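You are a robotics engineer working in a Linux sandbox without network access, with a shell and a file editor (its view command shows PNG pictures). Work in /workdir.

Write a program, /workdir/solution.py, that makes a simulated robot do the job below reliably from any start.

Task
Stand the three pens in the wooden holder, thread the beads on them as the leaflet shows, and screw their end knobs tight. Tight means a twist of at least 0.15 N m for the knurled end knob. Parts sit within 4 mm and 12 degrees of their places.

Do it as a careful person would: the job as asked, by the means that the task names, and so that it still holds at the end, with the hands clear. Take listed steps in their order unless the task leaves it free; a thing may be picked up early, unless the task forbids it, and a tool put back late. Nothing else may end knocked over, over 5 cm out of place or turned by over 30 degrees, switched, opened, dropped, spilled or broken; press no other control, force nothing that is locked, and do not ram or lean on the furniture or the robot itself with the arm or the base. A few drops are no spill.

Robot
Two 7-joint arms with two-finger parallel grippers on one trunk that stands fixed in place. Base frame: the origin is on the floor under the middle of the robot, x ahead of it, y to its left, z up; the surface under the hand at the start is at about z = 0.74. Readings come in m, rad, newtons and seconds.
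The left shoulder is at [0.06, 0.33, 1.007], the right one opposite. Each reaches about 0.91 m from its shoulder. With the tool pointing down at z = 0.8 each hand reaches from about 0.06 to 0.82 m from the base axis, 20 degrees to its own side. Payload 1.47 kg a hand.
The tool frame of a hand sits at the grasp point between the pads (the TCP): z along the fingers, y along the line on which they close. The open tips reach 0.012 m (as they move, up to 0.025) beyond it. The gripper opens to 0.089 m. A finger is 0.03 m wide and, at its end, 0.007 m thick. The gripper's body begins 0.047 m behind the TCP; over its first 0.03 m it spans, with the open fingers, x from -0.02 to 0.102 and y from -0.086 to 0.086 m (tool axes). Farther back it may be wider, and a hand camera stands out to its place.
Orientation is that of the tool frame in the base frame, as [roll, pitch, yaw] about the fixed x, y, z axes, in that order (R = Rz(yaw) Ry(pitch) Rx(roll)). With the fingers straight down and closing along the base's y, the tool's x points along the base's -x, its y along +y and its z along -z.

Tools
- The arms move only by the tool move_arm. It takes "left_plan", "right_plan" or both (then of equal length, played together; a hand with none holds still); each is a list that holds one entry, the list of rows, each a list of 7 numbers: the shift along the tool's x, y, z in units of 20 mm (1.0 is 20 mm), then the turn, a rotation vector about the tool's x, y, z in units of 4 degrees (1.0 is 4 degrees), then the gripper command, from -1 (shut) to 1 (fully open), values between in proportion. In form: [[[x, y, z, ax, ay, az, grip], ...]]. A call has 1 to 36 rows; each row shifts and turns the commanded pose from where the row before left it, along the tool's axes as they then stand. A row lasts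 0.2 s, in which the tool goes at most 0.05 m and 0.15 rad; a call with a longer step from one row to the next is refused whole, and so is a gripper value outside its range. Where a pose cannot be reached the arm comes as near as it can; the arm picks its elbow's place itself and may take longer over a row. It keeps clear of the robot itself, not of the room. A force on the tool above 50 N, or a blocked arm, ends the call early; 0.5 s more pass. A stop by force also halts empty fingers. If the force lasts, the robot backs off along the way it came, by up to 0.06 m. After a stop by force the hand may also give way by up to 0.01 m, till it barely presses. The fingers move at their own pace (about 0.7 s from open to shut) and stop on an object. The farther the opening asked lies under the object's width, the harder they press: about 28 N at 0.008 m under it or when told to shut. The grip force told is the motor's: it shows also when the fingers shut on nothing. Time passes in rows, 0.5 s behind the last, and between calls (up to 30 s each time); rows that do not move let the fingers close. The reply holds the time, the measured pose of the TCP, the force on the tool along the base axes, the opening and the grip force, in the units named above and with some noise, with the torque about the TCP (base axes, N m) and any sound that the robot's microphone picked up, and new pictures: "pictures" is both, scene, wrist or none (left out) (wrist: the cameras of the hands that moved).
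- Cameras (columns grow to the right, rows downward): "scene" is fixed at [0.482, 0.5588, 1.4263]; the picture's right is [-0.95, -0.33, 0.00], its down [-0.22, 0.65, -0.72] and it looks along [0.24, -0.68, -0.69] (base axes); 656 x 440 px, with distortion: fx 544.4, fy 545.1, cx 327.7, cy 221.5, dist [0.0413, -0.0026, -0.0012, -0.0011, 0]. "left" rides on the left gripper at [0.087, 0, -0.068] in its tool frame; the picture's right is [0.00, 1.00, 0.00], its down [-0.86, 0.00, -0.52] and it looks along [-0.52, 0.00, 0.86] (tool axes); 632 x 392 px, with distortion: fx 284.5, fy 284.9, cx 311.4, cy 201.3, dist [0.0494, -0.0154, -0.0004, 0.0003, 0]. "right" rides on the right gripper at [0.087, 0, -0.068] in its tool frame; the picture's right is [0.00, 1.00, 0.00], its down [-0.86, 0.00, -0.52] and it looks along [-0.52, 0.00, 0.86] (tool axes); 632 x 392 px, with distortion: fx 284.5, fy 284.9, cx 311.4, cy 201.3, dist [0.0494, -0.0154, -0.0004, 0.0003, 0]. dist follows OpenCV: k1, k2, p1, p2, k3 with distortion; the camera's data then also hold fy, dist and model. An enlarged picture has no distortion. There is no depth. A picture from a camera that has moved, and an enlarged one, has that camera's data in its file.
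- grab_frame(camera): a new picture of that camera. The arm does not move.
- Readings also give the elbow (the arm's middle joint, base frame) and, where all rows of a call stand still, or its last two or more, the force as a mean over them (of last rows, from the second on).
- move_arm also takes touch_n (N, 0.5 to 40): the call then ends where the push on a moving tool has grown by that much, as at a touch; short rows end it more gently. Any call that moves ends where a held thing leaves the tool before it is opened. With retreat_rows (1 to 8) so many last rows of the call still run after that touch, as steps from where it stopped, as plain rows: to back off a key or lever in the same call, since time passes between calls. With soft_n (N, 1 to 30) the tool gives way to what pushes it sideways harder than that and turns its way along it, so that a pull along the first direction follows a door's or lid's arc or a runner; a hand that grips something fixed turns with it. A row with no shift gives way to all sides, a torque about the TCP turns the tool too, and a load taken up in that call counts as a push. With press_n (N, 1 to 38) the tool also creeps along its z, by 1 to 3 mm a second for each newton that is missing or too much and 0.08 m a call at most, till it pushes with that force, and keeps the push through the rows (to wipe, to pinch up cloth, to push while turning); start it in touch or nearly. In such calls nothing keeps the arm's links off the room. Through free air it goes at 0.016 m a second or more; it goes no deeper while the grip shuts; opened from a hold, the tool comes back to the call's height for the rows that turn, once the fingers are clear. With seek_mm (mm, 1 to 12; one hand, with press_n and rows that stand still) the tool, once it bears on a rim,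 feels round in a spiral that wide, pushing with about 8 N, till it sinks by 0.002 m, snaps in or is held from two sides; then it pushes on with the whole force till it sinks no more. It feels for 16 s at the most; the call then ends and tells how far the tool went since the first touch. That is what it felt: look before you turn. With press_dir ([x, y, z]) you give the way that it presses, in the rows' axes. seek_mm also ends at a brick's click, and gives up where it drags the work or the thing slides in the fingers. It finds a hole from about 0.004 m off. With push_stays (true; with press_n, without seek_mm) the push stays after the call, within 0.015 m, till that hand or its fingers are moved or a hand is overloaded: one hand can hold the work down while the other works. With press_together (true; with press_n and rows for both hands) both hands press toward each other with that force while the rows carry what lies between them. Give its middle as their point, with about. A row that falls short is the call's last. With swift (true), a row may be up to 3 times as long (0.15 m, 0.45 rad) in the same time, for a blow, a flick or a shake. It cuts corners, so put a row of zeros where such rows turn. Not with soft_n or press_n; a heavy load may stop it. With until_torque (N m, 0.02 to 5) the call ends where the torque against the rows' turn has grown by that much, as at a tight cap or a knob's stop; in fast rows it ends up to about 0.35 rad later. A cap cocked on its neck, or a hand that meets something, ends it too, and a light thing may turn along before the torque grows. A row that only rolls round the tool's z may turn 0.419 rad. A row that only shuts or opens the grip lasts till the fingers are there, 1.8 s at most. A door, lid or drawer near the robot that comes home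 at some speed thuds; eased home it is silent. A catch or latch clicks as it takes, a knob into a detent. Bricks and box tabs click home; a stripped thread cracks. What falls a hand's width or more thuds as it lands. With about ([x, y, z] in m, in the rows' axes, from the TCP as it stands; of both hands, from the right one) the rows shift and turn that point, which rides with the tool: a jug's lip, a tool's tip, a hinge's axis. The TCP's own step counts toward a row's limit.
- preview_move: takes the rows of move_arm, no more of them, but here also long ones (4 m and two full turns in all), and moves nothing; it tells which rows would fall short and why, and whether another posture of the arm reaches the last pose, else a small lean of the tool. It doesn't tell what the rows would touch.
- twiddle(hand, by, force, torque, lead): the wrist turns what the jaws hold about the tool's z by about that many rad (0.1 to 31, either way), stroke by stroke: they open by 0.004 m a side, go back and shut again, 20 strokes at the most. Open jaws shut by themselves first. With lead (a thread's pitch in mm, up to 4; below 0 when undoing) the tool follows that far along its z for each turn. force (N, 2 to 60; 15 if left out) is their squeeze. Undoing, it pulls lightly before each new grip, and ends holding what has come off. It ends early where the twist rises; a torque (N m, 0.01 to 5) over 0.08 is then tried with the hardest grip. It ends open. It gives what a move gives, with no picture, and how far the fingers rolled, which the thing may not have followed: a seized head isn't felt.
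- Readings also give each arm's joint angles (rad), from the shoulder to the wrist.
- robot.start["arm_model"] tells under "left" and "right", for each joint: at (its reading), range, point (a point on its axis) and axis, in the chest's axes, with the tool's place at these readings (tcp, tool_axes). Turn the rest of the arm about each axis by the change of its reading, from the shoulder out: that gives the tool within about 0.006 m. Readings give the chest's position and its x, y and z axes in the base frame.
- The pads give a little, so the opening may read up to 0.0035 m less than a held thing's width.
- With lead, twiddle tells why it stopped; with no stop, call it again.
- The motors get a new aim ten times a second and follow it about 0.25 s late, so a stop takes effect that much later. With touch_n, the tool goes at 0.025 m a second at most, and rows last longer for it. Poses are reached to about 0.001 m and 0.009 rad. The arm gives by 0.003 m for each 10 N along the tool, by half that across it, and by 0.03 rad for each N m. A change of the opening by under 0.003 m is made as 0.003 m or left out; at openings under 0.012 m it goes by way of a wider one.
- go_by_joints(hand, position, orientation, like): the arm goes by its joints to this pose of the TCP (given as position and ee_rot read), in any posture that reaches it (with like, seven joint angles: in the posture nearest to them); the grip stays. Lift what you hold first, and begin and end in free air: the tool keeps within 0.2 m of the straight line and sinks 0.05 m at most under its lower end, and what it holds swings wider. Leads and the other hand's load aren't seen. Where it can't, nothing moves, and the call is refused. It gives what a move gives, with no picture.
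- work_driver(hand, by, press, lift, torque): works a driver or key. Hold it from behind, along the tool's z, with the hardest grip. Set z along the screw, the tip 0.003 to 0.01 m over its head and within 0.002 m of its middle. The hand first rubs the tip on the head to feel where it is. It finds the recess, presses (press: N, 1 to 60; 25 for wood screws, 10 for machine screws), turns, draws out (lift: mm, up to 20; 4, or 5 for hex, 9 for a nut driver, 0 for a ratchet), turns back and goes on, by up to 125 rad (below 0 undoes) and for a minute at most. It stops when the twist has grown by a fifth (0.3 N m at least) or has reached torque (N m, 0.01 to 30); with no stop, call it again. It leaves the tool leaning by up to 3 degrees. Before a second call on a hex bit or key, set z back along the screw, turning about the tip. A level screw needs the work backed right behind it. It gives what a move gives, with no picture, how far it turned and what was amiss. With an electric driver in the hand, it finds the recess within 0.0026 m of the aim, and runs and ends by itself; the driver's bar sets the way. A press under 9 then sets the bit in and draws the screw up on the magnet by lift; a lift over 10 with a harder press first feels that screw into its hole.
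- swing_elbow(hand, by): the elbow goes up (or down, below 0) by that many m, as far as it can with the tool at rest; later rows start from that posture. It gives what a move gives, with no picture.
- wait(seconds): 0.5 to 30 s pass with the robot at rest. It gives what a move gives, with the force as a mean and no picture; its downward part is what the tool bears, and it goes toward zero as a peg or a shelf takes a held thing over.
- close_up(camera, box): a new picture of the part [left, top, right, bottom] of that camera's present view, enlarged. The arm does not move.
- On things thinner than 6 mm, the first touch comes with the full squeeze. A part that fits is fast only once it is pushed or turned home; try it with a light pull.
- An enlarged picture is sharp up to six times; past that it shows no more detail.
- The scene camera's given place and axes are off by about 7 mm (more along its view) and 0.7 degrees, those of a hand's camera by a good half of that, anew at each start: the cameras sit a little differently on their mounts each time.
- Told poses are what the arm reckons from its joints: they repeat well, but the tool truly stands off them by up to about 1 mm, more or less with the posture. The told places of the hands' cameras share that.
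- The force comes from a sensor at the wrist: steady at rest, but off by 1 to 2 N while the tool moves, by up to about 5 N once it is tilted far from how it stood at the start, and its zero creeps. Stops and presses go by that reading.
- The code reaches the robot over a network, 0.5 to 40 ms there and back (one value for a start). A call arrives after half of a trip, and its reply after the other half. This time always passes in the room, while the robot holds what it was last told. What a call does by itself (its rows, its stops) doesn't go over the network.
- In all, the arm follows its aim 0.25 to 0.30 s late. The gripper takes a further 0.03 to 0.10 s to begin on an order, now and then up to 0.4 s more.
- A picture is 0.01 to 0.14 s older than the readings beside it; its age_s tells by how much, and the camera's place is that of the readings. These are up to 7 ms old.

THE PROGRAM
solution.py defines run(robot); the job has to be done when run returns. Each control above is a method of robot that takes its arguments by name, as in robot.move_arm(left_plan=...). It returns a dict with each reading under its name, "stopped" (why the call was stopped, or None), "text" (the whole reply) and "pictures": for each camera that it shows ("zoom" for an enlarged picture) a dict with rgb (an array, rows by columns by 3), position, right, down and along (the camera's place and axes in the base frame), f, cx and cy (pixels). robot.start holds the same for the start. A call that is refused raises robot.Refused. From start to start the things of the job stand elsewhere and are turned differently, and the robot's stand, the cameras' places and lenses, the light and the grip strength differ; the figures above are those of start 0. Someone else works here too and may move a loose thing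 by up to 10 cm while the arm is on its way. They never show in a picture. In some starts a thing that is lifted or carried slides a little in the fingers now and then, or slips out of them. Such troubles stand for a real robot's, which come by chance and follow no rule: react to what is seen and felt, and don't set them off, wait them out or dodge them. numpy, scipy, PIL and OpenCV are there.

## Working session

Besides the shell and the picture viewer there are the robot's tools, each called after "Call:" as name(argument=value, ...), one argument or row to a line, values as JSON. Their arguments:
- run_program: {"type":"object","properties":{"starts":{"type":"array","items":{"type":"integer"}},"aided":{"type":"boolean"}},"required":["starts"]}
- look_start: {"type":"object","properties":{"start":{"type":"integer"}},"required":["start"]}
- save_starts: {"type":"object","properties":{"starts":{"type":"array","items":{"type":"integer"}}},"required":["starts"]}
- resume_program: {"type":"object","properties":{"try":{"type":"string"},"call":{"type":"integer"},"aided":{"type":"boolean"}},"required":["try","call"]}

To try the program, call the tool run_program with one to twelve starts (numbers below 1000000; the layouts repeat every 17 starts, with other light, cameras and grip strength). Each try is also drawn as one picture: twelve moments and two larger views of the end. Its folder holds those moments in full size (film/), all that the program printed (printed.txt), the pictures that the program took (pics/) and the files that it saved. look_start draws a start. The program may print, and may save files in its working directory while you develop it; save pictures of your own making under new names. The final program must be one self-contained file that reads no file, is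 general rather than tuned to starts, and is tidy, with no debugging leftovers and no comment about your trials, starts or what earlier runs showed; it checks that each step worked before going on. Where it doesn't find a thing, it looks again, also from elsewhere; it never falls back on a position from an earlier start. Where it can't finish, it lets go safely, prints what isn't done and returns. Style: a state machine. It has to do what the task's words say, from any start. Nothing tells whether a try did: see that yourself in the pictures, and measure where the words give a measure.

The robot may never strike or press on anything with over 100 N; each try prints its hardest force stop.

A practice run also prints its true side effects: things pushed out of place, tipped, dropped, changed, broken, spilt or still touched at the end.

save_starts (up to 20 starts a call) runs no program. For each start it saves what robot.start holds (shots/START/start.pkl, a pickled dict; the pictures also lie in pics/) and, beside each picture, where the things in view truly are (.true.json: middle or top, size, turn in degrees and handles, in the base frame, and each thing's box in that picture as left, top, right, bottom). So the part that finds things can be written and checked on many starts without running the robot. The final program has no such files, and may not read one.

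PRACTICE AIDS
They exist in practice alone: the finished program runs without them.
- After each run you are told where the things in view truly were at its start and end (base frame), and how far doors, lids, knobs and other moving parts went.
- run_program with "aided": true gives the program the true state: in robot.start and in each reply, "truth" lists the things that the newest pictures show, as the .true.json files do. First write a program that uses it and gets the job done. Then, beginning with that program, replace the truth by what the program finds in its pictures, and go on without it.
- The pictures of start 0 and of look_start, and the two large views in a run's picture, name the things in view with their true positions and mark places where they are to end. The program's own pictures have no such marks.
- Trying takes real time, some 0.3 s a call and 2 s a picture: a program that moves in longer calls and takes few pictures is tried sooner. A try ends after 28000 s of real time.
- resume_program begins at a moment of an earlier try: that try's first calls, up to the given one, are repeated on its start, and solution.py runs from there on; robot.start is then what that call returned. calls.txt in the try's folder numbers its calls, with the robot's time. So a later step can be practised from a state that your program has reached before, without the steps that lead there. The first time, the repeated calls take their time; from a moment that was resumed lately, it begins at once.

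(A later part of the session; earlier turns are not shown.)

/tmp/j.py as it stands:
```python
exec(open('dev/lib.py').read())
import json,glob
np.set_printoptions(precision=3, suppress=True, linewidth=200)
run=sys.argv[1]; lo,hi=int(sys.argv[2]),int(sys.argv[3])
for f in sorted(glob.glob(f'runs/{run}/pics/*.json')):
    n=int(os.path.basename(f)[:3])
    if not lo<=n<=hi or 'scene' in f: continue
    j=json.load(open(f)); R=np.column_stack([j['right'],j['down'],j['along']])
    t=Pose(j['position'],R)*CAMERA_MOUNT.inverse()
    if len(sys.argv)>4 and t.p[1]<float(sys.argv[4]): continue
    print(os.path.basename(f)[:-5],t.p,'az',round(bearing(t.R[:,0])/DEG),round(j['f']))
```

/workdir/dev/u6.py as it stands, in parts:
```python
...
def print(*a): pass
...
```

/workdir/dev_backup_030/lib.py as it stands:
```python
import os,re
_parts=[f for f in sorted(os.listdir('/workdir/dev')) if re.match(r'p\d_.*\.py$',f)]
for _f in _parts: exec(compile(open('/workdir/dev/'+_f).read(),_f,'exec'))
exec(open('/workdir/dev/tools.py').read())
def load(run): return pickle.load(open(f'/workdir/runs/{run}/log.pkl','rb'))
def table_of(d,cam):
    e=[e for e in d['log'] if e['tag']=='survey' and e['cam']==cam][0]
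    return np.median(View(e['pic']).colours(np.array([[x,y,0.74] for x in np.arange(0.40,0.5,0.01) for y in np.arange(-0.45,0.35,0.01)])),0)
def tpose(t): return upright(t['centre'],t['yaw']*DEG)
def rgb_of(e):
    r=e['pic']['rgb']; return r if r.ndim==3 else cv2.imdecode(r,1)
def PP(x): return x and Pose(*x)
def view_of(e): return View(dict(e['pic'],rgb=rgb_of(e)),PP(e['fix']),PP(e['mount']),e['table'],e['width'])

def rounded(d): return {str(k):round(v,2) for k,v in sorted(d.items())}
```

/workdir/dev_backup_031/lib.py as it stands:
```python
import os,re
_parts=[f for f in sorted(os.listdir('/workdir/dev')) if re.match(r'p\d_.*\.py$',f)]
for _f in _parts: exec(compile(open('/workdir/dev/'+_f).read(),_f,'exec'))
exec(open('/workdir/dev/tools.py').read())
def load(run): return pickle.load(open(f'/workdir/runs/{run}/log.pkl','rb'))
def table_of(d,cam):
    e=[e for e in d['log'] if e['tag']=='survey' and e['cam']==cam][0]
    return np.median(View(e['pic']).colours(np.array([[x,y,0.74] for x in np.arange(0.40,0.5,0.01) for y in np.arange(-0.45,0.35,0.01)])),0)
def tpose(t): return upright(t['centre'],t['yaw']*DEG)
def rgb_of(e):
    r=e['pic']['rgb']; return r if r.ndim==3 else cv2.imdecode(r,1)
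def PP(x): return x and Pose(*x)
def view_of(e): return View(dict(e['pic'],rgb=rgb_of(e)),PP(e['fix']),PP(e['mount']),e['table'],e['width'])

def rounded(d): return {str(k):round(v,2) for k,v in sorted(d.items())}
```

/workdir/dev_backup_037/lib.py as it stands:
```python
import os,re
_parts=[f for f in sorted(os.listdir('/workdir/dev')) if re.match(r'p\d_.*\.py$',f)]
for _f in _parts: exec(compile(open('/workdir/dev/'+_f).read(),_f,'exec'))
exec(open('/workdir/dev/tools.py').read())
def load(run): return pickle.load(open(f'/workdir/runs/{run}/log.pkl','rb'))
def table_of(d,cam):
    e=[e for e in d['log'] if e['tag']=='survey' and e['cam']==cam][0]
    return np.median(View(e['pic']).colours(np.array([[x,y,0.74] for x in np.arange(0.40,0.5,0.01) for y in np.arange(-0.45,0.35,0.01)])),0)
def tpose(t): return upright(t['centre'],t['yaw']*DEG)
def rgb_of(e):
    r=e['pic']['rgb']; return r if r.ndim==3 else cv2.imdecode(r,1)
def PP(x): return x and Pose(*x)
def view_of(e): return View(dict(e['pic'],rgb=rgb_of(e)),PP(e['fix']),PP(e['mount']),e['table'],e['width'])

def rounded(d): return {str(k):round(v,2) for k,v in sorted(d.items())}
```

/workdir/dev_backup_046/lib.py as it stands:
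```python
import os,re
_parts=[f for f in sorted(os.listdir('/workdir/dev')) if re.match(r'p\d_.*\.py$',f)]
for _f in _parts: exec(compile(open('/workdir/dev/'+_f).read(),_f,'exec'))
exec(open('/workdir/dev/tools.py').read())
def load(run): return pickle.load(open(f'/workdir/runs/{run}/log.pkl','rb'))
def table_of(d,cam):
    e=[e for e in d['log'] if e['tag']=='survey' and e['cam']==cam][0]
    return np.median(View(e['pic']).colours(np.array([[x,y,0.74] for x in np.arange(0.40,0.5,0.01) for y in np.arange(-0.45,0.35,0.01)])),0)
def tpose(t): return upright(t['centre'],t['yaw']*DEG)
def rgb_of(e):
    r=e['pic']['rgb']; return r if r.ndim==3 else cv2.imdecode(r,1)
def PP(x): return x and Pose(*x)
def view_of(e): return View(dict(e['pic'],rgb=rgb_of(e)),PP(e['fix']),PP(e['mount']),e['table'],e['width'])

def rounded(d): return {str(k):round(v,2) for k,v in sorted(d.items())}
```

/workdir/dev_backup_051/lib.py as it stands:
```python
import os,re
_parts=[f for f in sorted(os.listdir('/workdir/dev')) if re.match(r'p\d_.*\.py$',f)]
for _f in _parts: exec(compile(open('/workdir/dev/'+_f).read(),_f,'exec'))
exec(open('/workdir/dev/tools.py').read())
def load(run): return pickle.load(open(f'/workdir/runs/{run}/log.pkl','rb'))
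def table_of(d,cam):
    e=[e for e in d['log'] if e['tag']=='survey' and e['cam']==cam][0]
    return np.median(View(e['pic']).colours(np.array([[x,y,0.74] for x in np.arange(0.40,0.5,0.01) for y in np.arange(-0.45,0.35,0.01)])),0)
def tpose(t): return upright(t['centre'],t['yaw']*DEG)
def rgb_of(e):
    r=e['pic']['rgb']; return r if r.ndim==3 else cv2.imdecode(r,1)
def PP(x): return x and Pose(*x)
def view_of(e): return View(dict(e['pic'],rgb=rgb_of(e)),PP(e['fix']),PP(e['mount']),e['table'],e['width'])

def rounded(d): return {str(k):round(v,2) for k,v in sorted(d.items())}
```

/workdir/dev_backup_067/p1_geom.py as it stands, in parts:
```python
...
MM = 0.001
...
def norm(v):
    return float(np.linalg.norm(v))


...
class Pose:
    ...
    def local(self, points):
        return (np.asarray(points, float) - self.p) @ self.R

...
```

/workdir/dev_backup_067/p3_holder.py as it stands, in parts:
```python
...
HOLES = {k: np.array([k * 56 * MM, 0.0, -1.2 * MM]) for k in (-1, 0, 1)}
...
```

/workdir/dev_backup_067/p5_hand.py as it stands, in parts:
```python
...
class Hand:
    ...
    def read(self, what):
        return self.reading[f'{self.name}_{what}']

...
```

Call:
run_program(
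  starts=[5017,5021,5025,5028,5030,5020,5026,5015,5022,5027,5018,5029],
)

```text
start 5017: the program ran to its end; ended at 1058 s after 674 calls; force stops 0; side effects: none; picture: runs/067_start5017/film.png
truly, at the start (base frame, m): wooden pen holder middle [0.632, 0.023, 0.761], turned -5.0 degrees; pink bead pen middle [0.708, 0.225, 0.758], turned 3.0 degrees; white round bead middle [0.616, -0.205, 0.752], turned -94.0 degrees; red flower bead middle [0.563, -0.109, 0.752], turned -94.0 degrees; yellow round bead middle [0.673, -0.255, 0.752], turned -94.0 degrees; teal bead pen middle [0.711, 0.169, 0.758], turned 3.0 degrees; orange round bead middle [0.553, -0.246, 0.752], turned -94.0 degrees; white flower bead middle [0.679, -0.164, 0.752], turned -94.0 degrees; blue round bead middle [0.623, -0.113, 0.752], turned -94.0 degrees; purple bead pen middle [0.705, 0.281, 0.758], turned 3.0 degrees; green round bead middle [0.56, -0.155, 0.752], turned -94.0 degrees; yellow flower bead middle [0.613, -0.252, 0.752], turned -94.0 degrees; pink round bead middle [0.683, -0.118, 0.752], turned -94.0 degrees; knurled end knob middle [0.603, 0.276, 0.752], turned 93.0 degrees; knurled end knob middle [0.606, 0.22, 0.752], turned 93.0 degrees; knurled end knob middle [0.609, 0.164, 0.752], turned 93.0 degrees
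truly, at the end (base frame, m): wooden pen holder middle [0.411, 0.016, 0.761], turned 15.0 degrees; pink bead pen middle [0.356, 0.0, 0.816], turned -105.0 degrees; white round bead middle [0.355, -0.001, 0.84], turned -42.0 degrees; red flower bead middle [0.355, -0.001, 0.856], turned 2.0 degrees; yellow round bead middle [0.355, -0.001, 0.872], turned -97.0 degrees; teal bead pen middle [0.41, 0.015, 0.816], turned -105.0 degrees; orange round bead middle [0.409, 0.014, 0.84], turned -70.0 degrees; white flower bead middle [0.41, 0.014, 0.856], turned -47.0 degrees; blue round bead middle [0.409, 0.014, 0.872], turned -175.0 degrees; purple bead pen middle [0.465, 0.03, 0.816], turned -105.0 degrees; green round bead middle [0.465, 0.03, 0.84], turned -45.0 degrees; yellow flower bead middle [0.466, 0.029, 0.856], turned -9.0 degrees; pink round bead middle [0.466, 0.029, 0.872], turned -169.0 degrees; knurled end knob middle [0.466, 0.029, 0.888], turned -131.0 degrees; knurled end knob middle [0.354, -0.002, 0.888], turned -162.0 degrees; knurled end knob middle [0.409, 0.014, 0.888], turned -141.0 degrees
All three pens are done.

start 5021: the program ran to its end; ended at 1119 s after 675 calls; force stops 0; side effects: none; picture: runs/067_start5021/film.png
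truly, at the start (base frame, m): wooden pen holder middle [0.617, -0.133, 0.761], turned -117.0 degrees; pink bead pen middle [0.658, 0.088, 0.758], turned 3.0 degrees; white round bead middle [0.618, -0.376, 0.752], turned -90.0 degrees; red flower bead middle [0.558, -0.284, 0.752], turned -90.0 degrees; yellow round bead middle [0.678, -0.422, 0.752], turned -90.0 degrees; teal bead pen middle [0.662, 0.032, 0.758], turned 3.0 degrees; orange round bead middle [0.558, -0.422, 0.752], turned -90.0 degrees; white flower bead middle [0.678, -0.33, 0.752], turned -90.0 degrees; blue round bead middle [0.618, -0.284, 0.752], turned -90.0 degrees; purple bead pen middle [0.655, 0.144, 0.758], turned 3.0 degrees; green round bead middle [0.558, -0.33, 0.752], turned -90.0 degrees; yellow flower bead middle [0.618, -0.422, 0.752], turned -90.0 degrees; pink round bead middle [0.678, -0.284, 0.752], turned -90.0 degrees; knurled end knob middle [0.553, 0.138, 0.752], turned 93.0 degrees; knurled end knob middle [0.556, 0.082, 0.752], turned 93.0 degrees; knurled end knob middle [0.56, 0.026, 0.752], turned 93.0 degrees
truly, at the end (base frame, m): wooden pen holder middle [0.414, 0.018, 0.761], turned -164.0 degrees; pink bead pen middle [0.468, 0.032, 0.816], turned -104.0 degrees; white round bead middle [0.468, 0.032, 0.84], turned -74.0 degrees; red flower bead middle [0.468, 0.031, 0.856], turned -153.0 degrees; yellow round bead middle [0.469, 0.03, 0.872], turned -77.0 degrees; teal bead pen middle [0.413, 0.017, 0.816], turned -104.0 degrees; orange round bead middle [0.412, 0.017, 0.84], turned -71.0 degrees; white flower bead middle [0.412, 0.016, 0.856], turned -82.0 degrees; blue round bead middle [0.412, 0.016, 0.872], turned -176.0 degrees; purple bead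 pen middle [0.36, 0.002, 0.816], turned -105.0 degrees; green round bead middle [0.36, 0.001, 0.84], turned -62.0 degrees; yellow flower bead middle [0.36, 0.0, 0.856], turned -14.0 degrees; pink round bead middle [0.36, 0.001, 0.872], turned -167.0 degrees; knurled end knob middle [0.469, 0.03, 0.888], turned -94.0 degrees; knurled end knob middle [0.36, 0.001, 0.888], turned -152.0 degrees; knurled end knob middle [0.412, 0.016, 0.888], turned -146.0 degrees
All three pens are done.

start 5025: the program ran to its end; ended at 1071 s after 671 calls; force stops 0; side effects: none; picture: runs/067_start5025/film.png
truly, at the start (base frame, m): wooden pen holder middle [0.612, -0.016, 0.761], turned 153.0 degrees; pink bead pen middle [0.651, 0.19, 0.758], turned 4.0 degrees; white round bead middle [0.633, -0.273, 0.752], turned -91.0 degrees; red flower bead middle [0.575, -0.181, 0.752], turned -91.0 degrees; yellow round bead middle [0.693, -0.32, 0.752], turned -91.0 degrees; teal bead pen middle [0.655, 0.134, 0.758], turned 4.0 degrees; orange round bead middle [0.573, -0.318, 0.752], turned -91.0 degrees; white flower bead middle [0.694, -0.229, 0.752], turned -91.0 degrees; blue round bead middle [0.635, -0.181, 0.752], turned -91.0 degrees; purple bead pen middle [0.647, 0.246, 0.758], turned 4.0 degrees; green round bead middle [0.574, -0.226, 0.752], turned -91.0 degrees; yellow flower bead middle [0.633, -0.32, 0.752], turned -91.0 degrees; pink round bead middle [0.695, -0.182, 0.752], turned -91.0 degrees; knurled end knob middle [0.545, 0.238, 0.752], turned 94.0 degrees; knurled end knob middle [0.549, 0.183, 0.752], turned 94.0 degrees; knurled end knob middle [0.553, 0.127, 0.752], turned 94.0 degrees
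truly, at the end (base frame, m): wooden pen holder middle [0.413, 0.02, 0.761], turned -165.0 degrees; pink bead pen middle [0.466, 0.033, 0.816], turned -105.0 degrees; white round bead middle [0.466, 0.033, 0.84], turned -66.0 degrees; red flower bead middle [0.466, 0.032, 0.856], turned -10.0 degrees; yellow round bead middle [0.465, 0.032, 0.872], turned -87.0 degrees; teal bead pen middle [0.412, 0.02, 0.816], turned -105.0 degrees; orange round bead middle [0.411, 0.021, 0.84], turned 1.0 degrees; white flower bead middle [0.411, 0.019, 0.856], turned -83.0 degrees; blue round bead middle [0.411, 0.02, 0.872], turned 178.0 degrees; purple bead pen middle [0.359, 0.004, 0.816], turned -105.0 degrees; green round bead middle [0.359, 0.004, 0.84], turned -39.0 degrees; yellow flower bead middle [0.359, 0.003, 0.856], turned -83.0 degrees; pink round bead middle [0.359, 0.003, 0.872], turned -167.0 degrees; knurled end knob middle [0.359, 0.003, 0.888], turned -132.0 degrees; knurled end knob middle [0.465, 0.032, 0.888], turned -158.0 degrees; knurled end knob middle [0.41, 0.02, 0.888], turned -77.0 degrees
All three pens are done.

start 5028: the program ran to its end; ended at 1078 s after 676 calls; force stops 0; side effects: none; picture: runs/067_start5028/film.png
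truly, at the start (base frame, m): wooden pen holder middle [0.636, 0.075, 0.761], turned 164.0 degrees; pink bead pen middle [0.616, 0.272, 0.758], turned -13.0 degrees; white round bead middle [0.604, -0.146, 0.752], turned -81.0 degrees; red flower bead middle [0.53, -0.065, 0.752], turned -81.0 degrees; yellow round bead middle [0.67, -0.182, 0.752], turned -81.0 degrees; teal bead pen middle [0.603, 0.217, 0.758], turned -13.0 degrees; orange round bead middle [0.552, -0.201, 0.752], turned -81.0 degrees; white flower bead middle [0.656, -0.092, 0.752], turned -81.0 degrees; blue round bead middle [0.589, -0.055, 0.752], turned -81.0 degrees; purple bead pen middle [0.629, 0.326, 0.758], turned -13.0 degrees; green round bead middle [0.537, -0.11, 0.752], turned -81.0 degrees; yellow flower bead middle [0.611, -0.192, 0.752], turned -81.0 degrees; pink round bead middle [0.648, -0.046, 0.752], turned -81.0 degrees; knurled end knob middle [0.529, 0.35, 0.752], turned 77.0 degrees; knurled end knob middle [0.517, 0.295, 0.752], turned 77.0 degrees; knurled end knob middle [0.504, 0.241, 0.752], turned 77.0 degrees
truly, at the end (base frame, m): wooden pen holder middle [0.413, 0.015, 0.761], turned -165.0 degrees; pink bead pen middle [0.468, 0.028, 0.816], turned -105.0 degrees; white round bead middle [0.468, 0.027, 0.84], turned -19.0 degrees; red flower bead middle [0.469, 0.027, 0.856], turned -12.0 degrees; yellow round bead middle [0.468, 0.026, 0.872], turned -83.0 degrees; teal bead pen middle [0.414, 0.015, 0.816], turned -106.0 degrees; orange round bead middle [0.415, 0.016, 0.84], turned -15.0 degrees; white flower bead middle [0.415, 0.015, 0.856], turned -85.0 degrees; blue round bead middle [0.415, 0.015, 0.872], turned -179.0 degrees; purple bead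 pen middle [0.359, 0.0, 0.816], turned -106.0 degrees; green round bead middle [0.359, -0.001, 0.84], turned -28.0 degrees; yellow flower bead middle [0.359, -0.001, 0.856], turned -80.0 degrees; pink round bead middle [0.359, -0.001, 0.872], turned 174.0 degrees; knurled end knob middle [0.359, -0.001, 0.888], turned -139.0 degrees; knurled end knob middle [0.468, 0.026, 0.888], turned 179.0 degrees; knurled end knob middle [0.415, 0.015, 0.888], turned -160.0 degrees
All three pens are done.

start 5030: the program ran to its end; ended at 1056 s after 673 calls; force stops 0; side effects: none; picture: runs/067_start5030/film.png
truly, at the start (base frame, m): wooden pen holder middle [0.696, 0.073, 0.761], turned 174.0 degrees; pink bead pen middle [0.663, 0.236, 0.758], turned 1.0 degrees; white round bead middle [0.641, -0.213, 0.752], turned -96.0 degrees; red flower bead middle [0.591, -0.116, 0.752], turned -96.0 degrees; yellow round bead middle [0.696, -0.265, 0.752], turned -96.0 degrees; teal bead pen middle [0.664, 0.18, 0.758], turned 1.0 degrees; orange round bead middle [0.577, -0.252, 0.752], turned -96.0 degrees; white flower bead middle [0.706, -0.175, 0.752], turned -96.0 degrees; blue round bead middle [0.651, -0.122, 0.752], turned -96.0 degrees; purple bead pen middle [0.663, 0.292, 0.758], turned 1.0 degrees; green round bead middle [0.587, -0.161, 0.752], turned -96.0 degrees; yellow flower bead middle [0.636, -0.26, 0.752], turned -96.0 degrees; pink round bead middle [0.711, -0.128, 0.752], turned -96.0 degrees; knurled end knob middle [0.561, 0.291, 0.752], turned 91.0 degrees; knurled end knob middle [0.561, 0.235, 0.752], turned 91.0 degrees; knurled end knob middle [0.562, 0.179, 0.752], turned 91.0 degrees
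truly, at the end (base frame, m): wooden pen holder middle [0.415, 0.017, 0.761], turned -164.0 degrees; pink bead pen middle [0.469, 0.031, 0.816], turned -104.0 degrees; white round bead middle [0.469, 0.03, 0.84], turned -59.0 degrees; red flower bead middle [0.469, 0.029, 0.856], turned -155.0 degrees; yellow round bead middle [0.47, 0.029, 0.872], turned -169.0 degrees; teal bead pen middle [0.415, 0.015, 0.816], turned -104.0 degrees; orange round bead middle [0.415, 0.014, 0.84], turned -85.0 degrees; white flower bead middle [0.416, 0.014, 0.856], turned -44.0 degrees; blue round bead middle [0.416, 0.013, 0.872], turned -156.0 degrees; purple bead pen middle [0.361, 0.001, 0.816], turned -105.0 degrees; green round bead middle [0.361, 0.0, 0.84], turned -46.0 degrees; yellow flower bead middle [0.362, -0.001, 0.856], turned -80.0 degrees; pink round bead middle [0.362, 0.0, 0.872], turned -173.0 degrees; knurled end knob middle [0.362, -0.001, 0.888], turned -135.0 degrees; knurled end knob middle [0.469, 0.029, 0.888], turned -165.0 degrees; knurled end knob middle [0.416, 0.013, 0.888], turned -142.0 degrees
All three pens are done.

start 5020: the program ran to its end; ended at 1115 s after 704 calls; force stops 0; side effects: none; picture: runs/067_start5020/film.png
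truly, at the start (base frame, m): wooden pen holder middle [0.643, -0.013, 0.761], turned 80.0 degrees; pink bead pen middle [0.64, 0.197, 0.758], turned 0.0 degrees; white round bead middle [0.602, -0.255, 0.752], turned -93.0 degrees; red flower bead middle [0.547, -0.16, 0.752], turned -93.0 degrees; yellow round bead middle [0.659, -0.304, 0.752], turned -93.0 degrees; teal bead pen middle [0.64, 0.141, 0.758], turned 0.0 degrees; orange round bead middle [0.539, -0.297, 0.752], turned -93.0 degrees; white flower bead middle [0.664, -0.213, 0.752], turned -93.0 degrees; blue round bead middle [0.607, -0.163, 0.752], turned -93.0 degrees; purple bead pen middle [0.64, 0.253, 0.758], turned 0.0 degrees; green round bead middle [0.544, -0.205, 0.752], turned -93.0 degrees; yellow flower bead middle [0.599, -0.301, 0.752], turned -93.0 degrees; pink round bead middle [0.667, -0.166, 0.752], turned -93.0 degrees; knurled end knob middle [0.538, 0.253, 0.752], turned 90.0 degrees; knurled end knob middle [0.538, 0.197, 0.752], turned 90.0 degrees; knurled end knob middle [0.538, 0.141, 0.752], turned 90.0 degrees
truly, at the end (base frame, m): wooden pen holder middle [0.413, 0.014, 0.761], turned 15.0 degrees; pink bead pen middle [0.359, -0.002, 0.816], turned -105.0 degrees; white round bead middle [0.359, -0.003, 0.84], turned -55.0 degrees; red flower bead middle [0.359, -0.003, 0.856], turned -153.0 degrees; yellow round bead middle [0.36, -0.004, 0.872], turned -70.0 degrees; teal bead pen middle [0.413, 0.013, 0.816], turned -105.0 degrees; orange round bead middle [0.414, 0.012, 0.84], turned -66.0 degrees; white flower bead middle [0.414, 0.01, 0.856], turned -47.0 degrees; blue round bead middle [0.414, 0.01, 0.872], turned 174.0 degrees; purple bead pen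 middle [0.467, 0.028, 0.816], turned -106.0 degrees; green round bead middle [0.467, 0.027, 0.84], turned -89.0 degrees; yellow flower bead middle [0.467, 0.026, 0.856], turned -83.0 degrees; pink round bead middle [0.468, 0.027, 0.872], turned -168.0 degrees; knurled end knob middle [0.468, 0.026, 0.888], turned -151.0 degrees; knurled end knob middle [0.36, -0.004, 0.888], turned -177.0 degrees; knurled end knob middle [0.414, 0.01, 0.888], turned -140.0 degrees
Trouble: the holder was moved.
All three pens are done.

start 5026: the program ran to its end; ended at 1063 s after 676 calls; force stops 0; side effects: none; picture: runs/067_start5026/film.png
truly, at the start (base frame, m): wooden pen holder middle [0.635, 0.086, 0.761], turned -175.0 degrees; pink bead pen middle [0.613, 0.3, 0.758], turned 1.0 degrees; white round bead middle [0.563, -0.15, 0.752], turned -93.0 degrees; red flower bead middle [0.507, -0.055, 0.752], turned -93.0 degrees; yellow round bead middle [0.621, -0.198, 0.752], turned -93.0 degrees; teal bead pen middle [0.614, 0.244, 0.758], turned 1.0 degrees; orange round bead middle [0.501, -0.193, 0.752], turned -93.0 degrees; white flower bead middle [0.625, -0.107, 0.752], turned -93.0 degrees; blue round bead middle [0.567, -0.058, 0.752], turned -93.0 degrees; purple bead pen middle [0.612, 0.356, 0.758], turned 1.0 degrees; green round bead middle [0.505, -0.101, 0.752], turned -93.0 degrees; yellow flower bead middle [0.561, -0.196, 0.752], turned -93.0 degrees; pink round bead middle [0.627, -0.06, 0.752], turned -93.0 degrees; knurled end knob middle [0.51, 0.354, 0.752], turned 91.0 degrees; knurled end knob middle [0.511, 0.298, 0.752], turned 91.0 degrees; knurled end knob middle [0.512, 0.242, 0.752], turned 91.0 degrees
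truly, at the end (base frame, m): wooden pen holder middle [0.405, 0.014, 0.761], turned -165.0 degrees; pink bead pen middle [0.459, 0.028, 0.816], turned -105.0 degrees; white round bead middle [0.458, 0.029, 0.84], turned -45.0 degrees; red flower bead middle [0.458, 0.028, 0.856], turned -155.0 degrees; yellow round bead middle [0.458, 0.027, 0.872], turned -169.0 degrees; teal bead pen middle [0.406, 0.013, 0.816], turned -105.0 degrees; orange round bead middle [0.406, 0.012, 0.84], turned -88.0 degrees; white flower bead middle [0.407, 0.011, 0.856], turned -45.0 degrees; blue round bead middle [0.407, 0.011, 0.872], turned -171.0 degrees; purple bead pen middle [0.352, -0.001, 0.816], turned -105.0 degrees; green round bead middle [0.352, -0.002, 0.84], turned -47.0 degrees; yellow flower bead middle [0.353, -0.002, 0.856], turned -10.0 degrees; pink round bead middle [0.352, -0.003, 0.872], turned -175.0 degrees; knurled end knob middle [0.352, -0.003, 0.888], turned -142.0 degrees; knurled end knob middle [0.458, 0.027, 0.888], turned -168.0 degrees; knurled end knob middle [0.407, 0.011, 0.888], turned -146.0 degrees
All three pens are done.

start 5015: the program ran to its end; ended at 1099 s after 677 calls; force stops 0; side effects: none; picture: runs/067_start5015/film.png
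truly, at the start (base frame, m): wooden pen holder middle [0.715, -0.034, 0.761], turned -165.0 degrees; pink bead pen middle [0.753, 0.167, 0.758], turned 8.0 degrees; white round bead middle [0.688, -0.26, 0.752], turned -95.0 degrees; red flower bead middle [0.636, -0.164, 0.752], turned -95.0 degrees; yellow round bead middle [0.744, -0.311, 0.752], turned -95.0 degrees; teal bead pen middle [0.761, 0.112, 0.758], turned 8.0 degrees; orange round bead middle [0.624, -0.301, 0.752], turned -95.0 degrees; white flower bead middle [0.752, -0.22, 0.752], turned -95.0 degrees; blue round bead middle [0.696, -0.169, 0.752], turned -95.0 degrees; purple bead pen middle [0.746, 0.223, 0.758], turned 8.0 degrees; green round bead middle [0.632, -0.209, 0.752], turned -95.0 degrees; yellow flower bead middle [0.684, -0.307, 0.752], turned -95.0 degrees; pink round bead middle [0.755, -0.174, 0.752], turned -95.0 degrees; knurled end knob middle [0.645, 0.209, 0.752], turned 98.0 degrees; knurled end knob middle [0.652, 0.154, 0.752], turned 98.0 degrees; knurled end knob middle [0.66, 0.098, 0.752], turned 98.0 degrees
truly, at the end (base frame, m): wooden pen holder middle [0.414, 0.019, 0.761], turned -163.0 degrees; pink bead pen middle [0.467, 0.034, 0.816], turned -103.0 degrees; white round bead middle [0.466, 0.033, 0.84], turned -81.0 degrees; red flower bead middle [0.466, 0.033, 0.856], turned -148.0 degrees; yellow round bead middle [0.466, 0.032, 0.872], turned -82.0 degrees; teal bead pen middle [0.414, 0.02, 0.816], turned -104.0 degrees; orange round bead middle [0.413, 0.02, 0.84], turned -66.0 degrees; white flower bead middle [0.414, 0.021, 0.856], turned -44.0 degrees; blue round bead middle [0.413, 0.021, 0.872], turned -172.0 degrees; purple bead pen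 middle [0.361, 0.002, 0.816], turned -104.0 degrees; green round bead middle [0.361, 0.001, 0.84], turned -57.0 degrees; yellow flower bead middle [0.362, 0.0, 0.856], turned -81.0 degrees; pink round bead middle [0.362, 0.0, 0.872], turned -168.0 degrees; knurled end knob middle [0.466, 0.032, 0.888], turned -141.0 degrees; knurled end knob middle [0.413, 0.021, 0.888], turned -90.0 degrees; knurled end knob middle [0.361, 0.0, 0.888], turned -151.0 degrees
All three pens are done.

start 5022: the program ran to its end; ended at 1075 s after 685 calls; force stops 0; side effects: none; picture: runs/067_start5022/film.png
truly, at the start (base frame, m): wooden pen holder middle [0.71, 0.028, 0.761], turned 7.0 degrees; pink bead pen middle [0.7, 0.221, 0.758], turned -11.0 degrees; white round bead middle [0.638, -0.205, 0.752], turned -83.0 degrees; red flower bead middle [0.567, -0.122, 0.752], turned -83.0 degrees; yellow round bead middle [0.704, -0.243, 0.752], turned -83.0 degrees; teal bead pen middle [0.689, 0.166, 0.758], turned -11.0 degrees; orange round bead middle [0.585, -0.259, 0.752], turned -83.0 degrees; white flower bead middle [0.692, -0.152, 0.752], turned -83.0 degrees; blue round bead middle [0.627, -0.114, 0.752], turned -83.0 degrees; purple bead pen middle [0.711, 0.276, 0.758], turned -11.0 degrees; green round bead middle [0.573, -0.167, 0.752], turned -83.0 degrees; yellow flower bead middle [0.645, -0.251, 0.752], turned -83.0 degrees; pink round bead middle [0.686, -0.106, 0.752], turned -83.0 degrees; knurled end knob middle [0.611, 0.296, 0.752], turned 79.0 degrees; knurled end knob middle [0.6, 0.241, 0.752], turned 79.0 degrees; knurled end knob middle [0.589, 0.186, 0.752], turned 79.0 degrees
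truly, at the end (base frame, m): wooden pen holder middle [0.413, 0.022, 0.761], turned 16.0 degrees; pink bead pen middle [0.358, 0.006, 0.816], turned -104.0 degrees; white round bead middle [0.358, 0.005, 0.84], turned -45.0 degrees; red flower bead middle [0.357, 0.005, 0.856], turned -7.0 degrees; yellow round bead middle [0.357, 0.005, 0.872], turned -75.0 degrees; teal bead pen middle [0.412, 0.023, 0.816], turned -104.0 degrees; orange round bead middle [0.411, 0.023, 0.84], turned -24.0 degrees; white flower bead middle [0.411, 0.023, 0.856], turned -84.0 degrees; blue round bead middle [0.411, 0.023, 0.872], turned -171.0 degrees; purple bead pen middle [0.467, 0.036, 0.816], turned -105.0 degrees; green round bead middle [0.467, 0.036, 0.84], turned -78.0 degrees; yellow flower bead middle [0.467, 0.035, 0.856], turned -80.0 degrees; pink round bead middle [0.467, 0.036, 0.872], turned -173.0 degrees; knurled end knob middle [0.468, 0.035, 0.888], turned -148.0 degrees; knurled end knob middle [0.356, 0.004, 0.888], turned -175.0 degrees; knurled end knob middle [0.41, 0.023, 0.888], turned -155.0 degrees
Trouble: right arm: stopped in row 8 (right hand): the held thing left the tool; the commanded pose is now the measured one.
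All three pens are done.

start 5027: the program ran to its end; ended at 1079 s after 664 calls; force stops 0; side effects: none; picture: runs/067_start5027/film.png
truly, at the start (base frame, m): wooden pen holder middle [0.779, -0.081, 0.761], turned -130.0 degrees; pink bead pen middle [0.754, 0.135, 0.758], turned -3.0 degrees; white round bead middle [0.709, -0.318, 0.752], turned -86.0 degrees; red flower bead middle [0.642, -0.231, 0.752], turned -86.0 degrees; yellow round bead middle [0.773, -0.359, 0.752], turned -86.0 degrees; teal bead pen middle [0.751, 0.079, 0.758], turned -3.0 degrees; orange round bead middle [0.653, -0.368, 0.752], turned -86.0 degrees; white flower bead middle [0.765, -0.268, 0.752], turned -86.0 degrees; blue round bead middle [0.702, -0.226, 0.752], turned -86.0 degrees; purple bead pen middle [0.757, 0.191, 0.758], turned -3.0 degrees; green round bead middle [0.646, -0.276, 0.752], turned -86.0 degrees; yellow flower bead middle [0.713, -0.364, 0.752], turned -86.0 degrees; pink round bead middle [0.762, -0.221, 0.752], turned -86.0 degrees; knurled end knob middle [0.655, 0.196, 0.752], turned 87.0 degrees; knurled end knob middle [0.652, 0.14, 0.752], turned 87.0 degrees; knurled end knob middle [0.649, 0.084, 0.752], turned 87.0 degrees
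truly, at the end (base frame, m): wooden pen holder middle [0.418, 0.019, 0.761], turned -165.0 degrees; pink bead pen middle [0.472, 0.032, 0.816], turned -105.0 degrees; white round bead middle [0.473, 0.031, 0.84], turned -70.0 degrees; red flower bead middle [0.472, 0.03, 0.856], turned -150.0 degrees; yellow round bead middle [0.473, 0.03, 0.872], turned -86.0 degrees; teal bead pen middle [0.418, 0.018, 0.816], turned -105.0 degrees; orange round bead middle [0.417, 0.018, 0.84], turned -10.0 degrees; white flower bead middle [0.418, 0.017, 0.856], turned -80.0 degrees; blue round bead middle [0.419, 0.017, 0.872], turned -173.0 degrees; purple bead pen middle [0.364, 0.003, 0.816], turned -105.0 degrees; green round bead middle [0.364, 0.002, 0.84], turned -72.0 degrees; yellow flower bead middle [0.364, 0.002, 0.856], turned -79.0 degrees; pink round bead middle [0.365, 0.002, 0.872], turned -165.0 degrees; knurled end knob middle [0.473, 0.03, 0.888], turned -93.0 degrees; knurled end knob middle [0.364, 0.002, 0.888], turned -162.0 degrees; knurled end knob middle [0.418, 0.017, 0.888], turned -145.0 degrees
All three pens are done.

start 5018: the program ran to its end; ended at 1086 s after 671 calls; force stops 0; side effects: none; picture: runs/067_start5018/film.png
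truly, at the start (base frame, m): wooden pen holder middle [0.633, -0.073, 0.761], turned -169.0 degrees; pink bead pen middle [0.657, 0.149, 0.758], turned -2.0 degrees; white round bead middle [0.573, -0.293, 0.752], turned -91.0 degrees; red flower bead middle [0.515, -0.2, 0.752], turned -91.0 degrees; yellow round bead middle [0.632, -0.34, 0.752], turned -91.0 degrees; teal bead pen middle [0.655, 0.093, 0.758], turned -2.0 degrees; orange round bead middle [0.512, -0.337, 0.752], turned -91.0 degrees; white flower bead middle [0.634, -0.249, 0.752], turned -91.0 degrees; blue round bead middle [0.575, -0.201, 0.752], turned -91.0 degrees; purple bead pen middle [0.658, 0.205, 0.758], turned -2.0 degrees; green round bead middle [0.514, -0.245, 0.752], turned -91.0 degrees; yellow flower bead middle [0.572, -0.339, 0.752], turned -91.0 degrees; pink round bead middle [0.635, -0.202, 0.752], turned -91.0 degrees; knurled end knob middle [0.556, 0.207, 0.752], turned 88.0 degrees; knurled end knob middle [0.555, 0.151, 0.752], turned 88.0 degrees; knurled end knob middle [0.553, 0.095, 0.752], turned 88.0 degrees
truly, at the end (base frame, m): wooden pen holder middle [0.416, 0.018, 0.761], turned -164.0 degrees; pink bead pen middle [0.47, 0.032, 0.816], turned -104.0 degrees; white round bead middle [0.47, 0.031, 0.84], turned -65.0 degrees; red flower bead middle [0.469, 0.03, 0.856], turned -153.0 degrees; yellow round bead middle [0.47, 0.03, 0.872], turned -83.0 degrees; teal bead pen middle [0.416, 0.017, 0.816], turned -104.0 degrees; orange round bead middle [0.416, 0.016, 0.84], turned -63.0 degrees; white flower bead middle [0.417, 0.015, 0.856], turned -84.0 degrees; blue round bead middle [0.417, 0.015, 0.872], turned 172.0 degrees; purple bead pen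 middle [0.362, 0.002, 0.816], turned -106.0 degrees; green round bead middle [0.362, 0.001, 0.84], turned -56.0 degrees; yellow flower bead middle [0.362, 0.001, 0.856], turned -161.0 degrees; pink round bead middle [0.362, 0.0, 0.872], turned -177.0 degrees; knurled end knob middle [0.47, 0.029, 0.888], turned -164.0 degrees; knurled end knob middle [0.417, 0.014, 0.888], turned -142.0 degrees; knurled end knob middle [0.362, 0.0, 0.888], turned -158.0 degrees
All three pens are done.

start 5029: the program ran to its end; ended at 1048 s after 670 calls; force stops 0; side effects: none; picture: runs/067_start5029/film.png
truly, at the start (base frame, m): wooden pen holder middle [0.666, -0.031, 0.761], turned -178.0 degrees; pink bead pen middle [0.694, 0.153, 0.758], turned -5.0 degrees; white round bead middle [0.64, -0.256, 0.752], turned -91.0 degrees; red flower bead middle [0.581, -0.164, 0.752], turned -91.0 degrees; yellow round bead middle [0.699, -0.302, 0.752], turned -91.0 degrees; teal bead pen middle [0.689, 0.097, 0.758], turned -5.0 degrees; orange round bead middle [0.579, -0.301, 0.752], turned -91.0 degrees; white flower bead middle [0.7, -0.211, 0.752], turned -91.0 degrees; blue round bead middle [0.641, -0.164, 0.752], turned -91.0 degrees; purple bead pen middle [0.699, 0.208, 0.758], turned -5.0 degrees; green round bead middle [0.58, -0.209, 0.752], turned -91.0 degrees; yellow flower bead middle [0.639, -0.303, 0.752], turned -91.0 degrees; pink round bead middle [0.701, -0.164, 0.752], turned -91.0 degrees; knurled end knob middle [0.597, 0.217, 0.752], turned 85.0 degrees; knurled end knob middle [0.592, 0.161, 0.752], turned 85.0 degrees; knurled end knob middle [0.588, 0.105, 0.752], turned 85.0 degrees
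truly, at the end (base frame, m): wooden pen holder middle [0.414, 0.015, 0.761], turned -165.0 degrees; pink bead pen middle [0.467, 0.029, 0.816], turned -105.0 degrees; white round bead middle [0.466, 0.029, 0.84], turned -95.0 degrees; red flower bead middle [0.466, 0.028, 0.856], turned -153.0 degrees; yellow round bead middle [0.466, 0.028, 0.872], turned -82.0 degrees; teal bead pen middle [0.414, 0.014, 0.816], turned -106.0 degrees; orange round bead middle [0.414, 0.014, 0.84], turned -65.0 degrees; white flower bead middle [0.415, 0.013, 0.856], turned -83.0 degrees; blue round bead middle [0.415, 0.013, 0.872], turned 177.0 degrees; purple bead pen middle [0.36, -0.001, 0.816], turned -106.0 degrees; green round bead middle [0.36, -0.002, 0.84], turned -39.0 degrees; yellow flower bead middle [0.36, -0.002, 0.856], turned -82.0 degrees; pink round bead middle [0.361, -0.002, 0.872], turned -164.0 degrees; knurled end knob middle [0.466, 0.028, 0.888], turned -140.0 degrees; knurled end knob middle [0.415, 0.013, 0.888], turned -88.0 degrees; knurled end knob middle [0.361, -0.002, 0.888], turned -164.0 degrees
All three pens are done.
```

```bash
cd /workdir && python /tmp/j.py 067_start5020 0 100 | awk '{printf "%s %s %s %s %s| ", $1,$2,$3,$4,$5; if(NR%5==0) print ""}'; echo; echo; python /tmp/j.py 067_start5022 175 440 | awk '$3<-0.08 || $4 ~ /^-0.[1-9]/ {printf "%s %s %s %s %s| ", $1,$2,$3,$4,$5; if(++k%5==0) print ""}'; echo; ls shots | head -3; python - <<'E'
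import json,glob
f=sorted(glob.glob('/workdir/shots/*/pics/*scene*.true.json')+glob.glob('/workdir/shots/*/*scene*.true.json'))[0]
j=json.load(open(f)); print(f, type(j)); 
t=j if isinstance(j,list) else j.get('things',j)
print({k for x in t for k in x}); print(sorted({x['name'] for x in t}))
E
```

```text
000_left [0.424 0.187 1.025] az| 000_right [ 0.426 -0.181 1.071]| 005_left [0.539 0.198 0.99 ]| 012_right [ 0.539 -0.2 0.99| 017_right [ 0.58 -0.081 0.99| 
019_right [0.392 0.019 1.002] az| 022_zoom [ 0.631 -0.018 0.997]| 024_zoom [0.557 0.057 0.886] az| 026_zoom [ 0.656 -0.12 0.885]| 029_zoom [0.613 0.025 0.876] az| 
032_zoom [ 0.659 -0.052 0.877]| 034_right [ 0.644 -0.014 0.83| 039_right [ 0.58 -0.081 0.991]| 045_left [0.579 0.079 0.99 ]| 047_left [0.394 0.019 1.003] az| 
052_zoom [ 0.68 -0.06 0.995]| 055_zoom [0.631 0.029 0.885] az| 057_zoom [ 0.713 -0.158 0.885]| 060_zoom [ 0.684 -0.009 0.875]| 063_zoom [ 0.723 -0.09 0.876]| 
065_right [ 0.702 -0.035 0.83| 077_right [0.415 0.019 0.842] az| 079_zoom [0.402 0.015 0.997] az| 081_zoom [0.346 0.105 0.886] az| 084_zoom [ 0.402 -0.092 0.886]| 
086_zoom [0.394 0.06 0.876] az| 089_zoom [ 0.421 -0.026 0.877]| 094_zoom [0.4 0.014 0.997] az| 096_zoom [0.346 0.104 0.886] az| 098_zoom [ 0.401 -0.091 0.886]| 


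204_right [ 0.583 -0.223 0.958]| 205_zoom [ 0.583 -0.223 0.958]| 206_zoom [ 0.583 -0.223 0.958]| 208_zoom [ 0.581 -0.179 0.859]| 210_zoom [ 0.637 -0.204 0.796]| 
231_right [ 0.594 -0.211 0.957]| 232_zoom [ 0.594 -0.211 0.957]| 234_zoom [ 0.548 -0.207 0.856]| 236_zoom [ 0.583 -0.259 0.796]| 257_right [ 0.596 -0.21 0.957]| 
258_zoom [ 0.596 -0.21 0.957]| 260_zoom [ 0.51 -0.177 0.855]| 262_zoom [ 0.572 -0.168 0.795]| 282_right [ 0.597 -0.21 0.956]| 283_zoom [ 0.597 -0.21 0.956]| 
288_zoom [ 0.569 -0.129 0.795]| 308_right [ 0.597 -0.211 0.956]| 309_zoom [ 0.597 -0.211 0.956]| 311_zoom [ 0.63 -0.16 0.855]| 313_zoom [ 0.691 -0.153 0.794]| 
333_right [ 0.595 -0.211 0.955]| 334_zoom [ 0.595 -0.211 0.955]| 336_zoom [ 0.581 -0.259 0.853]| 338_zoom [ 0.644 -0.251 0.794]| 359_right [ 0.595 -0.212 0.955]| 
360_zoom [ 0.595 -0.212 0.955]| 362_zoom [ 0.641 -0.248 0.854]| 364_zoom [ 0.703 -0.243 0.796]| 384_right [ 0.596 -0.211 0.954]| 385_zoom [ 0.596 -0.211 0.954]| 
386_zoom [ 0.596 -0.211 0.954]| 388_zoom [ 0.638 -0.175 0.854]| 390_zoom [ 0.627 -0.113 0.795]| 410_right [ 0.597 -0.21 0.956]| 411_zoom [ 0.597 -0.21 0.956]| 
413_zoom [ 0.697 -0.167 0.857]| 415_zoom [ 0.686 -0.105 0.795]| 
0
1
10
/workdir/shots/0/pics/000_scene.true.json <class 'dict'>
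{'yaw', 'size', 'centre', 'box', 'foot_top_z', 'name', 'tilt'}
['blue round bead', 'green round bead', 'knurled end knob', 'orange round bead', 'pink bead pen', 'pink round bead', 'purple bead pen', 'red flower bead', 'teal bead pen', 'white flower bead', 'white round bead', 'wooden pen holder', 'yellow flower bead', 'yellow round bead']
```

View /workdir/runs/067_start5020/film.png

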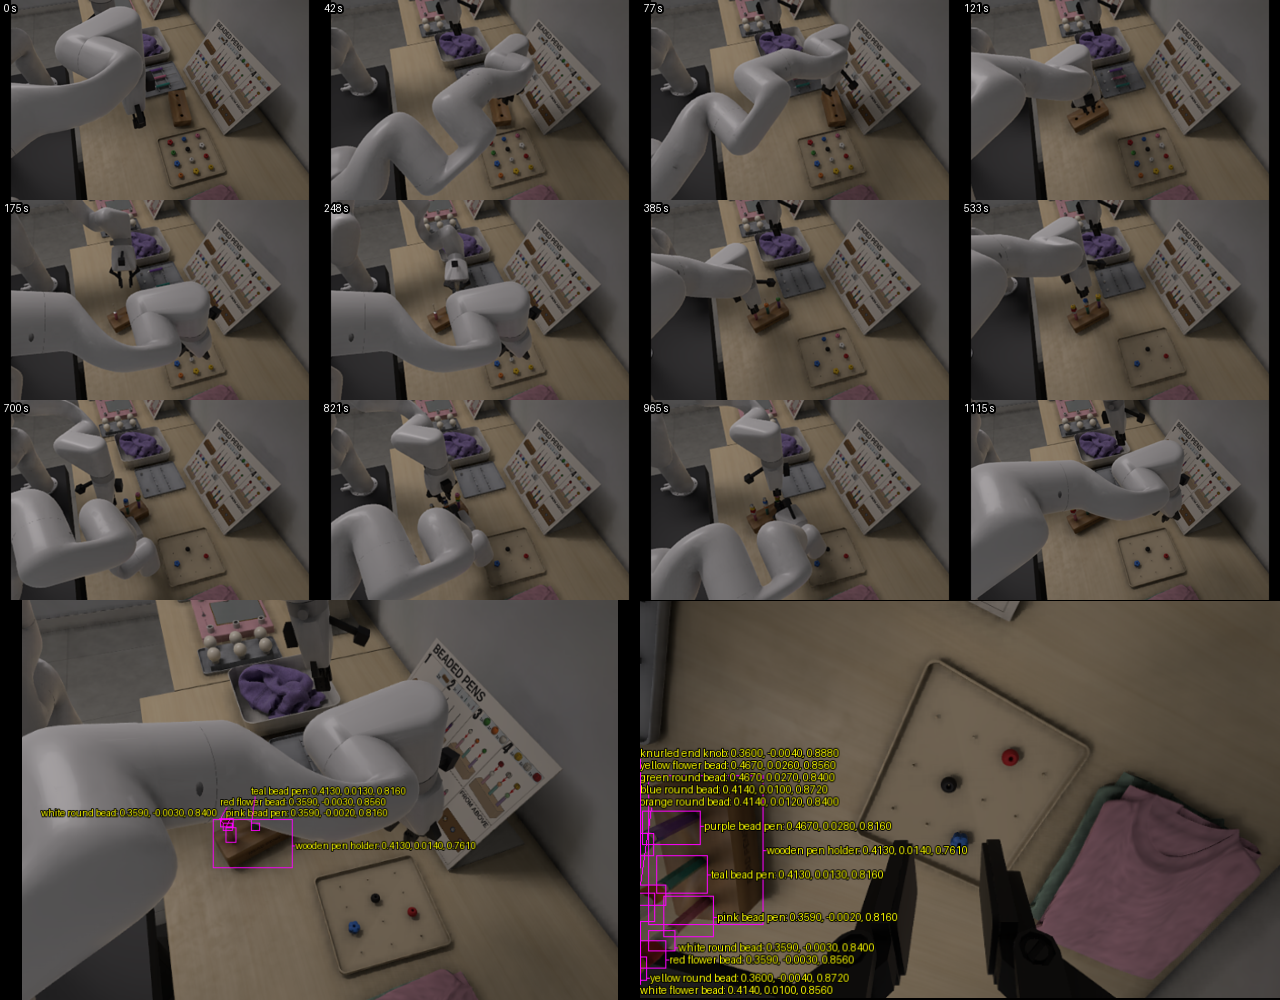

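```bash
cd /workdir && python /tmp/j.py 067_start5022 0 100 | awk '{printf "%s %s %s %s %s| ", $1,$2,$3,$4,$5; if(NR%5==0) print ""}'; echo; cat > /tmp/l.py <<'E'
exec(open('dev/lib.py').read())
import glob
np.set_printoptions(precision=1,suppress=True,linewidth=200)
offs=[];tilts=[]
for f in sorted(glob.glob('runs/*/log.pkl')):
    run=f.split('/')[1]
    if int(run[:3])<36: continue
    try: d=load(run)
    except Exception: continue
    last={}
    for e in d['log']:
        T=e['truth'] or []
        H=[t for t in T if t['name']=='wooden pen holder']
        if not H or not e['tag'].startswith(('check_turned','thread_bead','start_knob','hold_pen')): continue
        h=tpose(H[0])
        for t in T:
            if t['centre'][2]>0.868 and t['centre'][2]<0.8895 and t['name'].endswith(('knob','round bead')):
                q=h.local(t['centre'])[:2]; q=q-[0.056*round(q[0]/0.056),0]
                if norm(q)<0.01: last[(t['name'],round(h.local(t['centre'])[0]/0.056),t['centre'][2]>0.88)]=(norm(q)/MM,t.get('tilt'))
    offs+=[v[0] for k,v in last.items() if k[2]]; tilts+=[v[1] for k,v in last.items() if k[2]]
print(HOLES); print(len(offs),np.sort(offs)); print(tilts)
E
python /tmp/l.py; grep -n "HOLE" dev/p3_holder.py | head
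```

```text
000_left [0.412 0.213 1.032] az| 000_right [ 0.422 -0.188 1.036]| 006_left [0.539 0.199 0.989] az| 014_right [ 0.538 -0.2 0.99| 018_right [ 0.579 -0.081 0.989]| 
021_right [0.393 0.018 1.001] az| 023_zoom [0.665 0.003 0.991] az| 026_zoom [0.615 0.093 0.881] az| 028_zoom [ 0.715 -0.086 0.881]| 031_right [0.712 0.026 0.83 ]| 
043_right [ 0.58 -0.081 0.989]| 046_right [0.394 0.019 1.002] az| 048_zoom [0.622 0.004 0.996] az| 051_zoom [0.545 0.076 0.886] az| 053_zoom [ 0.649 -0.098 0.886]| 
056_zoom [0.602 0.046 0.876] az| 059_zoom [ 0.651 -0.03 0.876]| 061_right [0.631 0.013 0.831] az| 073_right [0.415 0.019 0.842] az| 076_zoom [0.401 0.016 0.998] az| 
078_zoom [0.345 0.106 0.886] az| 080_zoom [ 0.402 -0.09 0.886]| 083_zoom [0.394 0.061 0.877] az| 086_zoom [ 0.421 -0.025 0.876]| 091_zoom [0.401 0.016 0.997] az| 
093_zoom [0.345 0.106 0.886] az| 095_zoom [ 0.402 -0.089 0.885]| 098_zoom [0.395 0.062 0.877] az| 100_left [0.434 0.241 1.002] az| 
{-1: array([-0.1,  0. , -0. ]), 0: array([ 0.,  0., -0.]), 1: array([ 0.1,  0. , -0. ])}
5 [0.5 1.4 2.  2.5 3.7]
[1, 1, 1, 2, 1]
9:HOLES = {k: np.array([k * 56 * MM, 0.0, -1.2 * MM]) for k in (-1, 0, 1)}
111:    for k, hole in HOLES.items():
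122:    sightings = [(view, HOLES[k], uv) for view in views for k, uv in sight_holes(view, holder).items()]
```

```bash
cd /workdir && sed -n 1,32p dev/p3_holder.py; P=runs/067_start5022/pics; L=$(ls runs/067_start5022/film/*.png | tail -1); L2=$(ls runs/067_start5030/film/*.png | tail -1); python tile.py v/a.png 2 0.95 $P/031_right.png $P/043_right.png $L $L2
```

```text
# ------------------------------------------------------------------ the holder
# Its pose is the middle of its top, with x along the row of holes.

TABLE = 0.74
HOLDER_SIZE = np.array([170, 75, 42]) * MM
HOLDER_TOP = TABLE + HOLDER_SIZE[2]
HOLES = {k: np.array([k * 56 * MM, 0.0, -1.2 * MM]) for k in (-1, 0, 1)}
DESK = np.array([0.22, -0.56]), np.array([0.95, 0.55])      # the part of the room that is mapped

TINTS = {'table': (0.0, 0.0), 'wood': (0.19, 0.28), 'grey': (-0.1, -0.21), 'white': (-0.06, -0.15),
         'pink': (0.5, -0.14), 'teal': (-1.2, -0.62), 'purple': (0.34, -0.67), 'red': (1.1, 0.26),
         'orange': (0.52, 0.81), 'yellow': (0.12, 1.15), 'green': (-0.7, 0.17), 'blue': (-0.62, -0.82)}


def likeness(tint, colour):
    """From 0 to 1: how much these tints look like that colour, in light or in shade."""
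    wanted = np.array(TINTS[colour], np.float32)
    size = norm(wanted)
    stronger = tint[..., 1:] @ wanted / size - size
    aside = tint[..., 1:] @ wanted[::-1].dot([[1, 0], [0, -1]]).astype(np.float32) / size
    like = np.exp(-0.5 * (stronger / (0.03 + 0.3 * size)) ** 2 - 0.5 * (aside / (0.04 + 0.11 * size)) ** 2)
    return (like * (tint[..., 0] > (-0.7 if colour == 'white' else -1.7))).astype(np.float32)


def hole_outline(eye):
    corners = hexagon(12.4 * MM)
    return [line('hole', 0.85 * corners[i - 1] + 0.15 * corners[i], 0.15 * corners[i - 1] + 0.85 * corners[i], 4)
            for i in range(6)]
```

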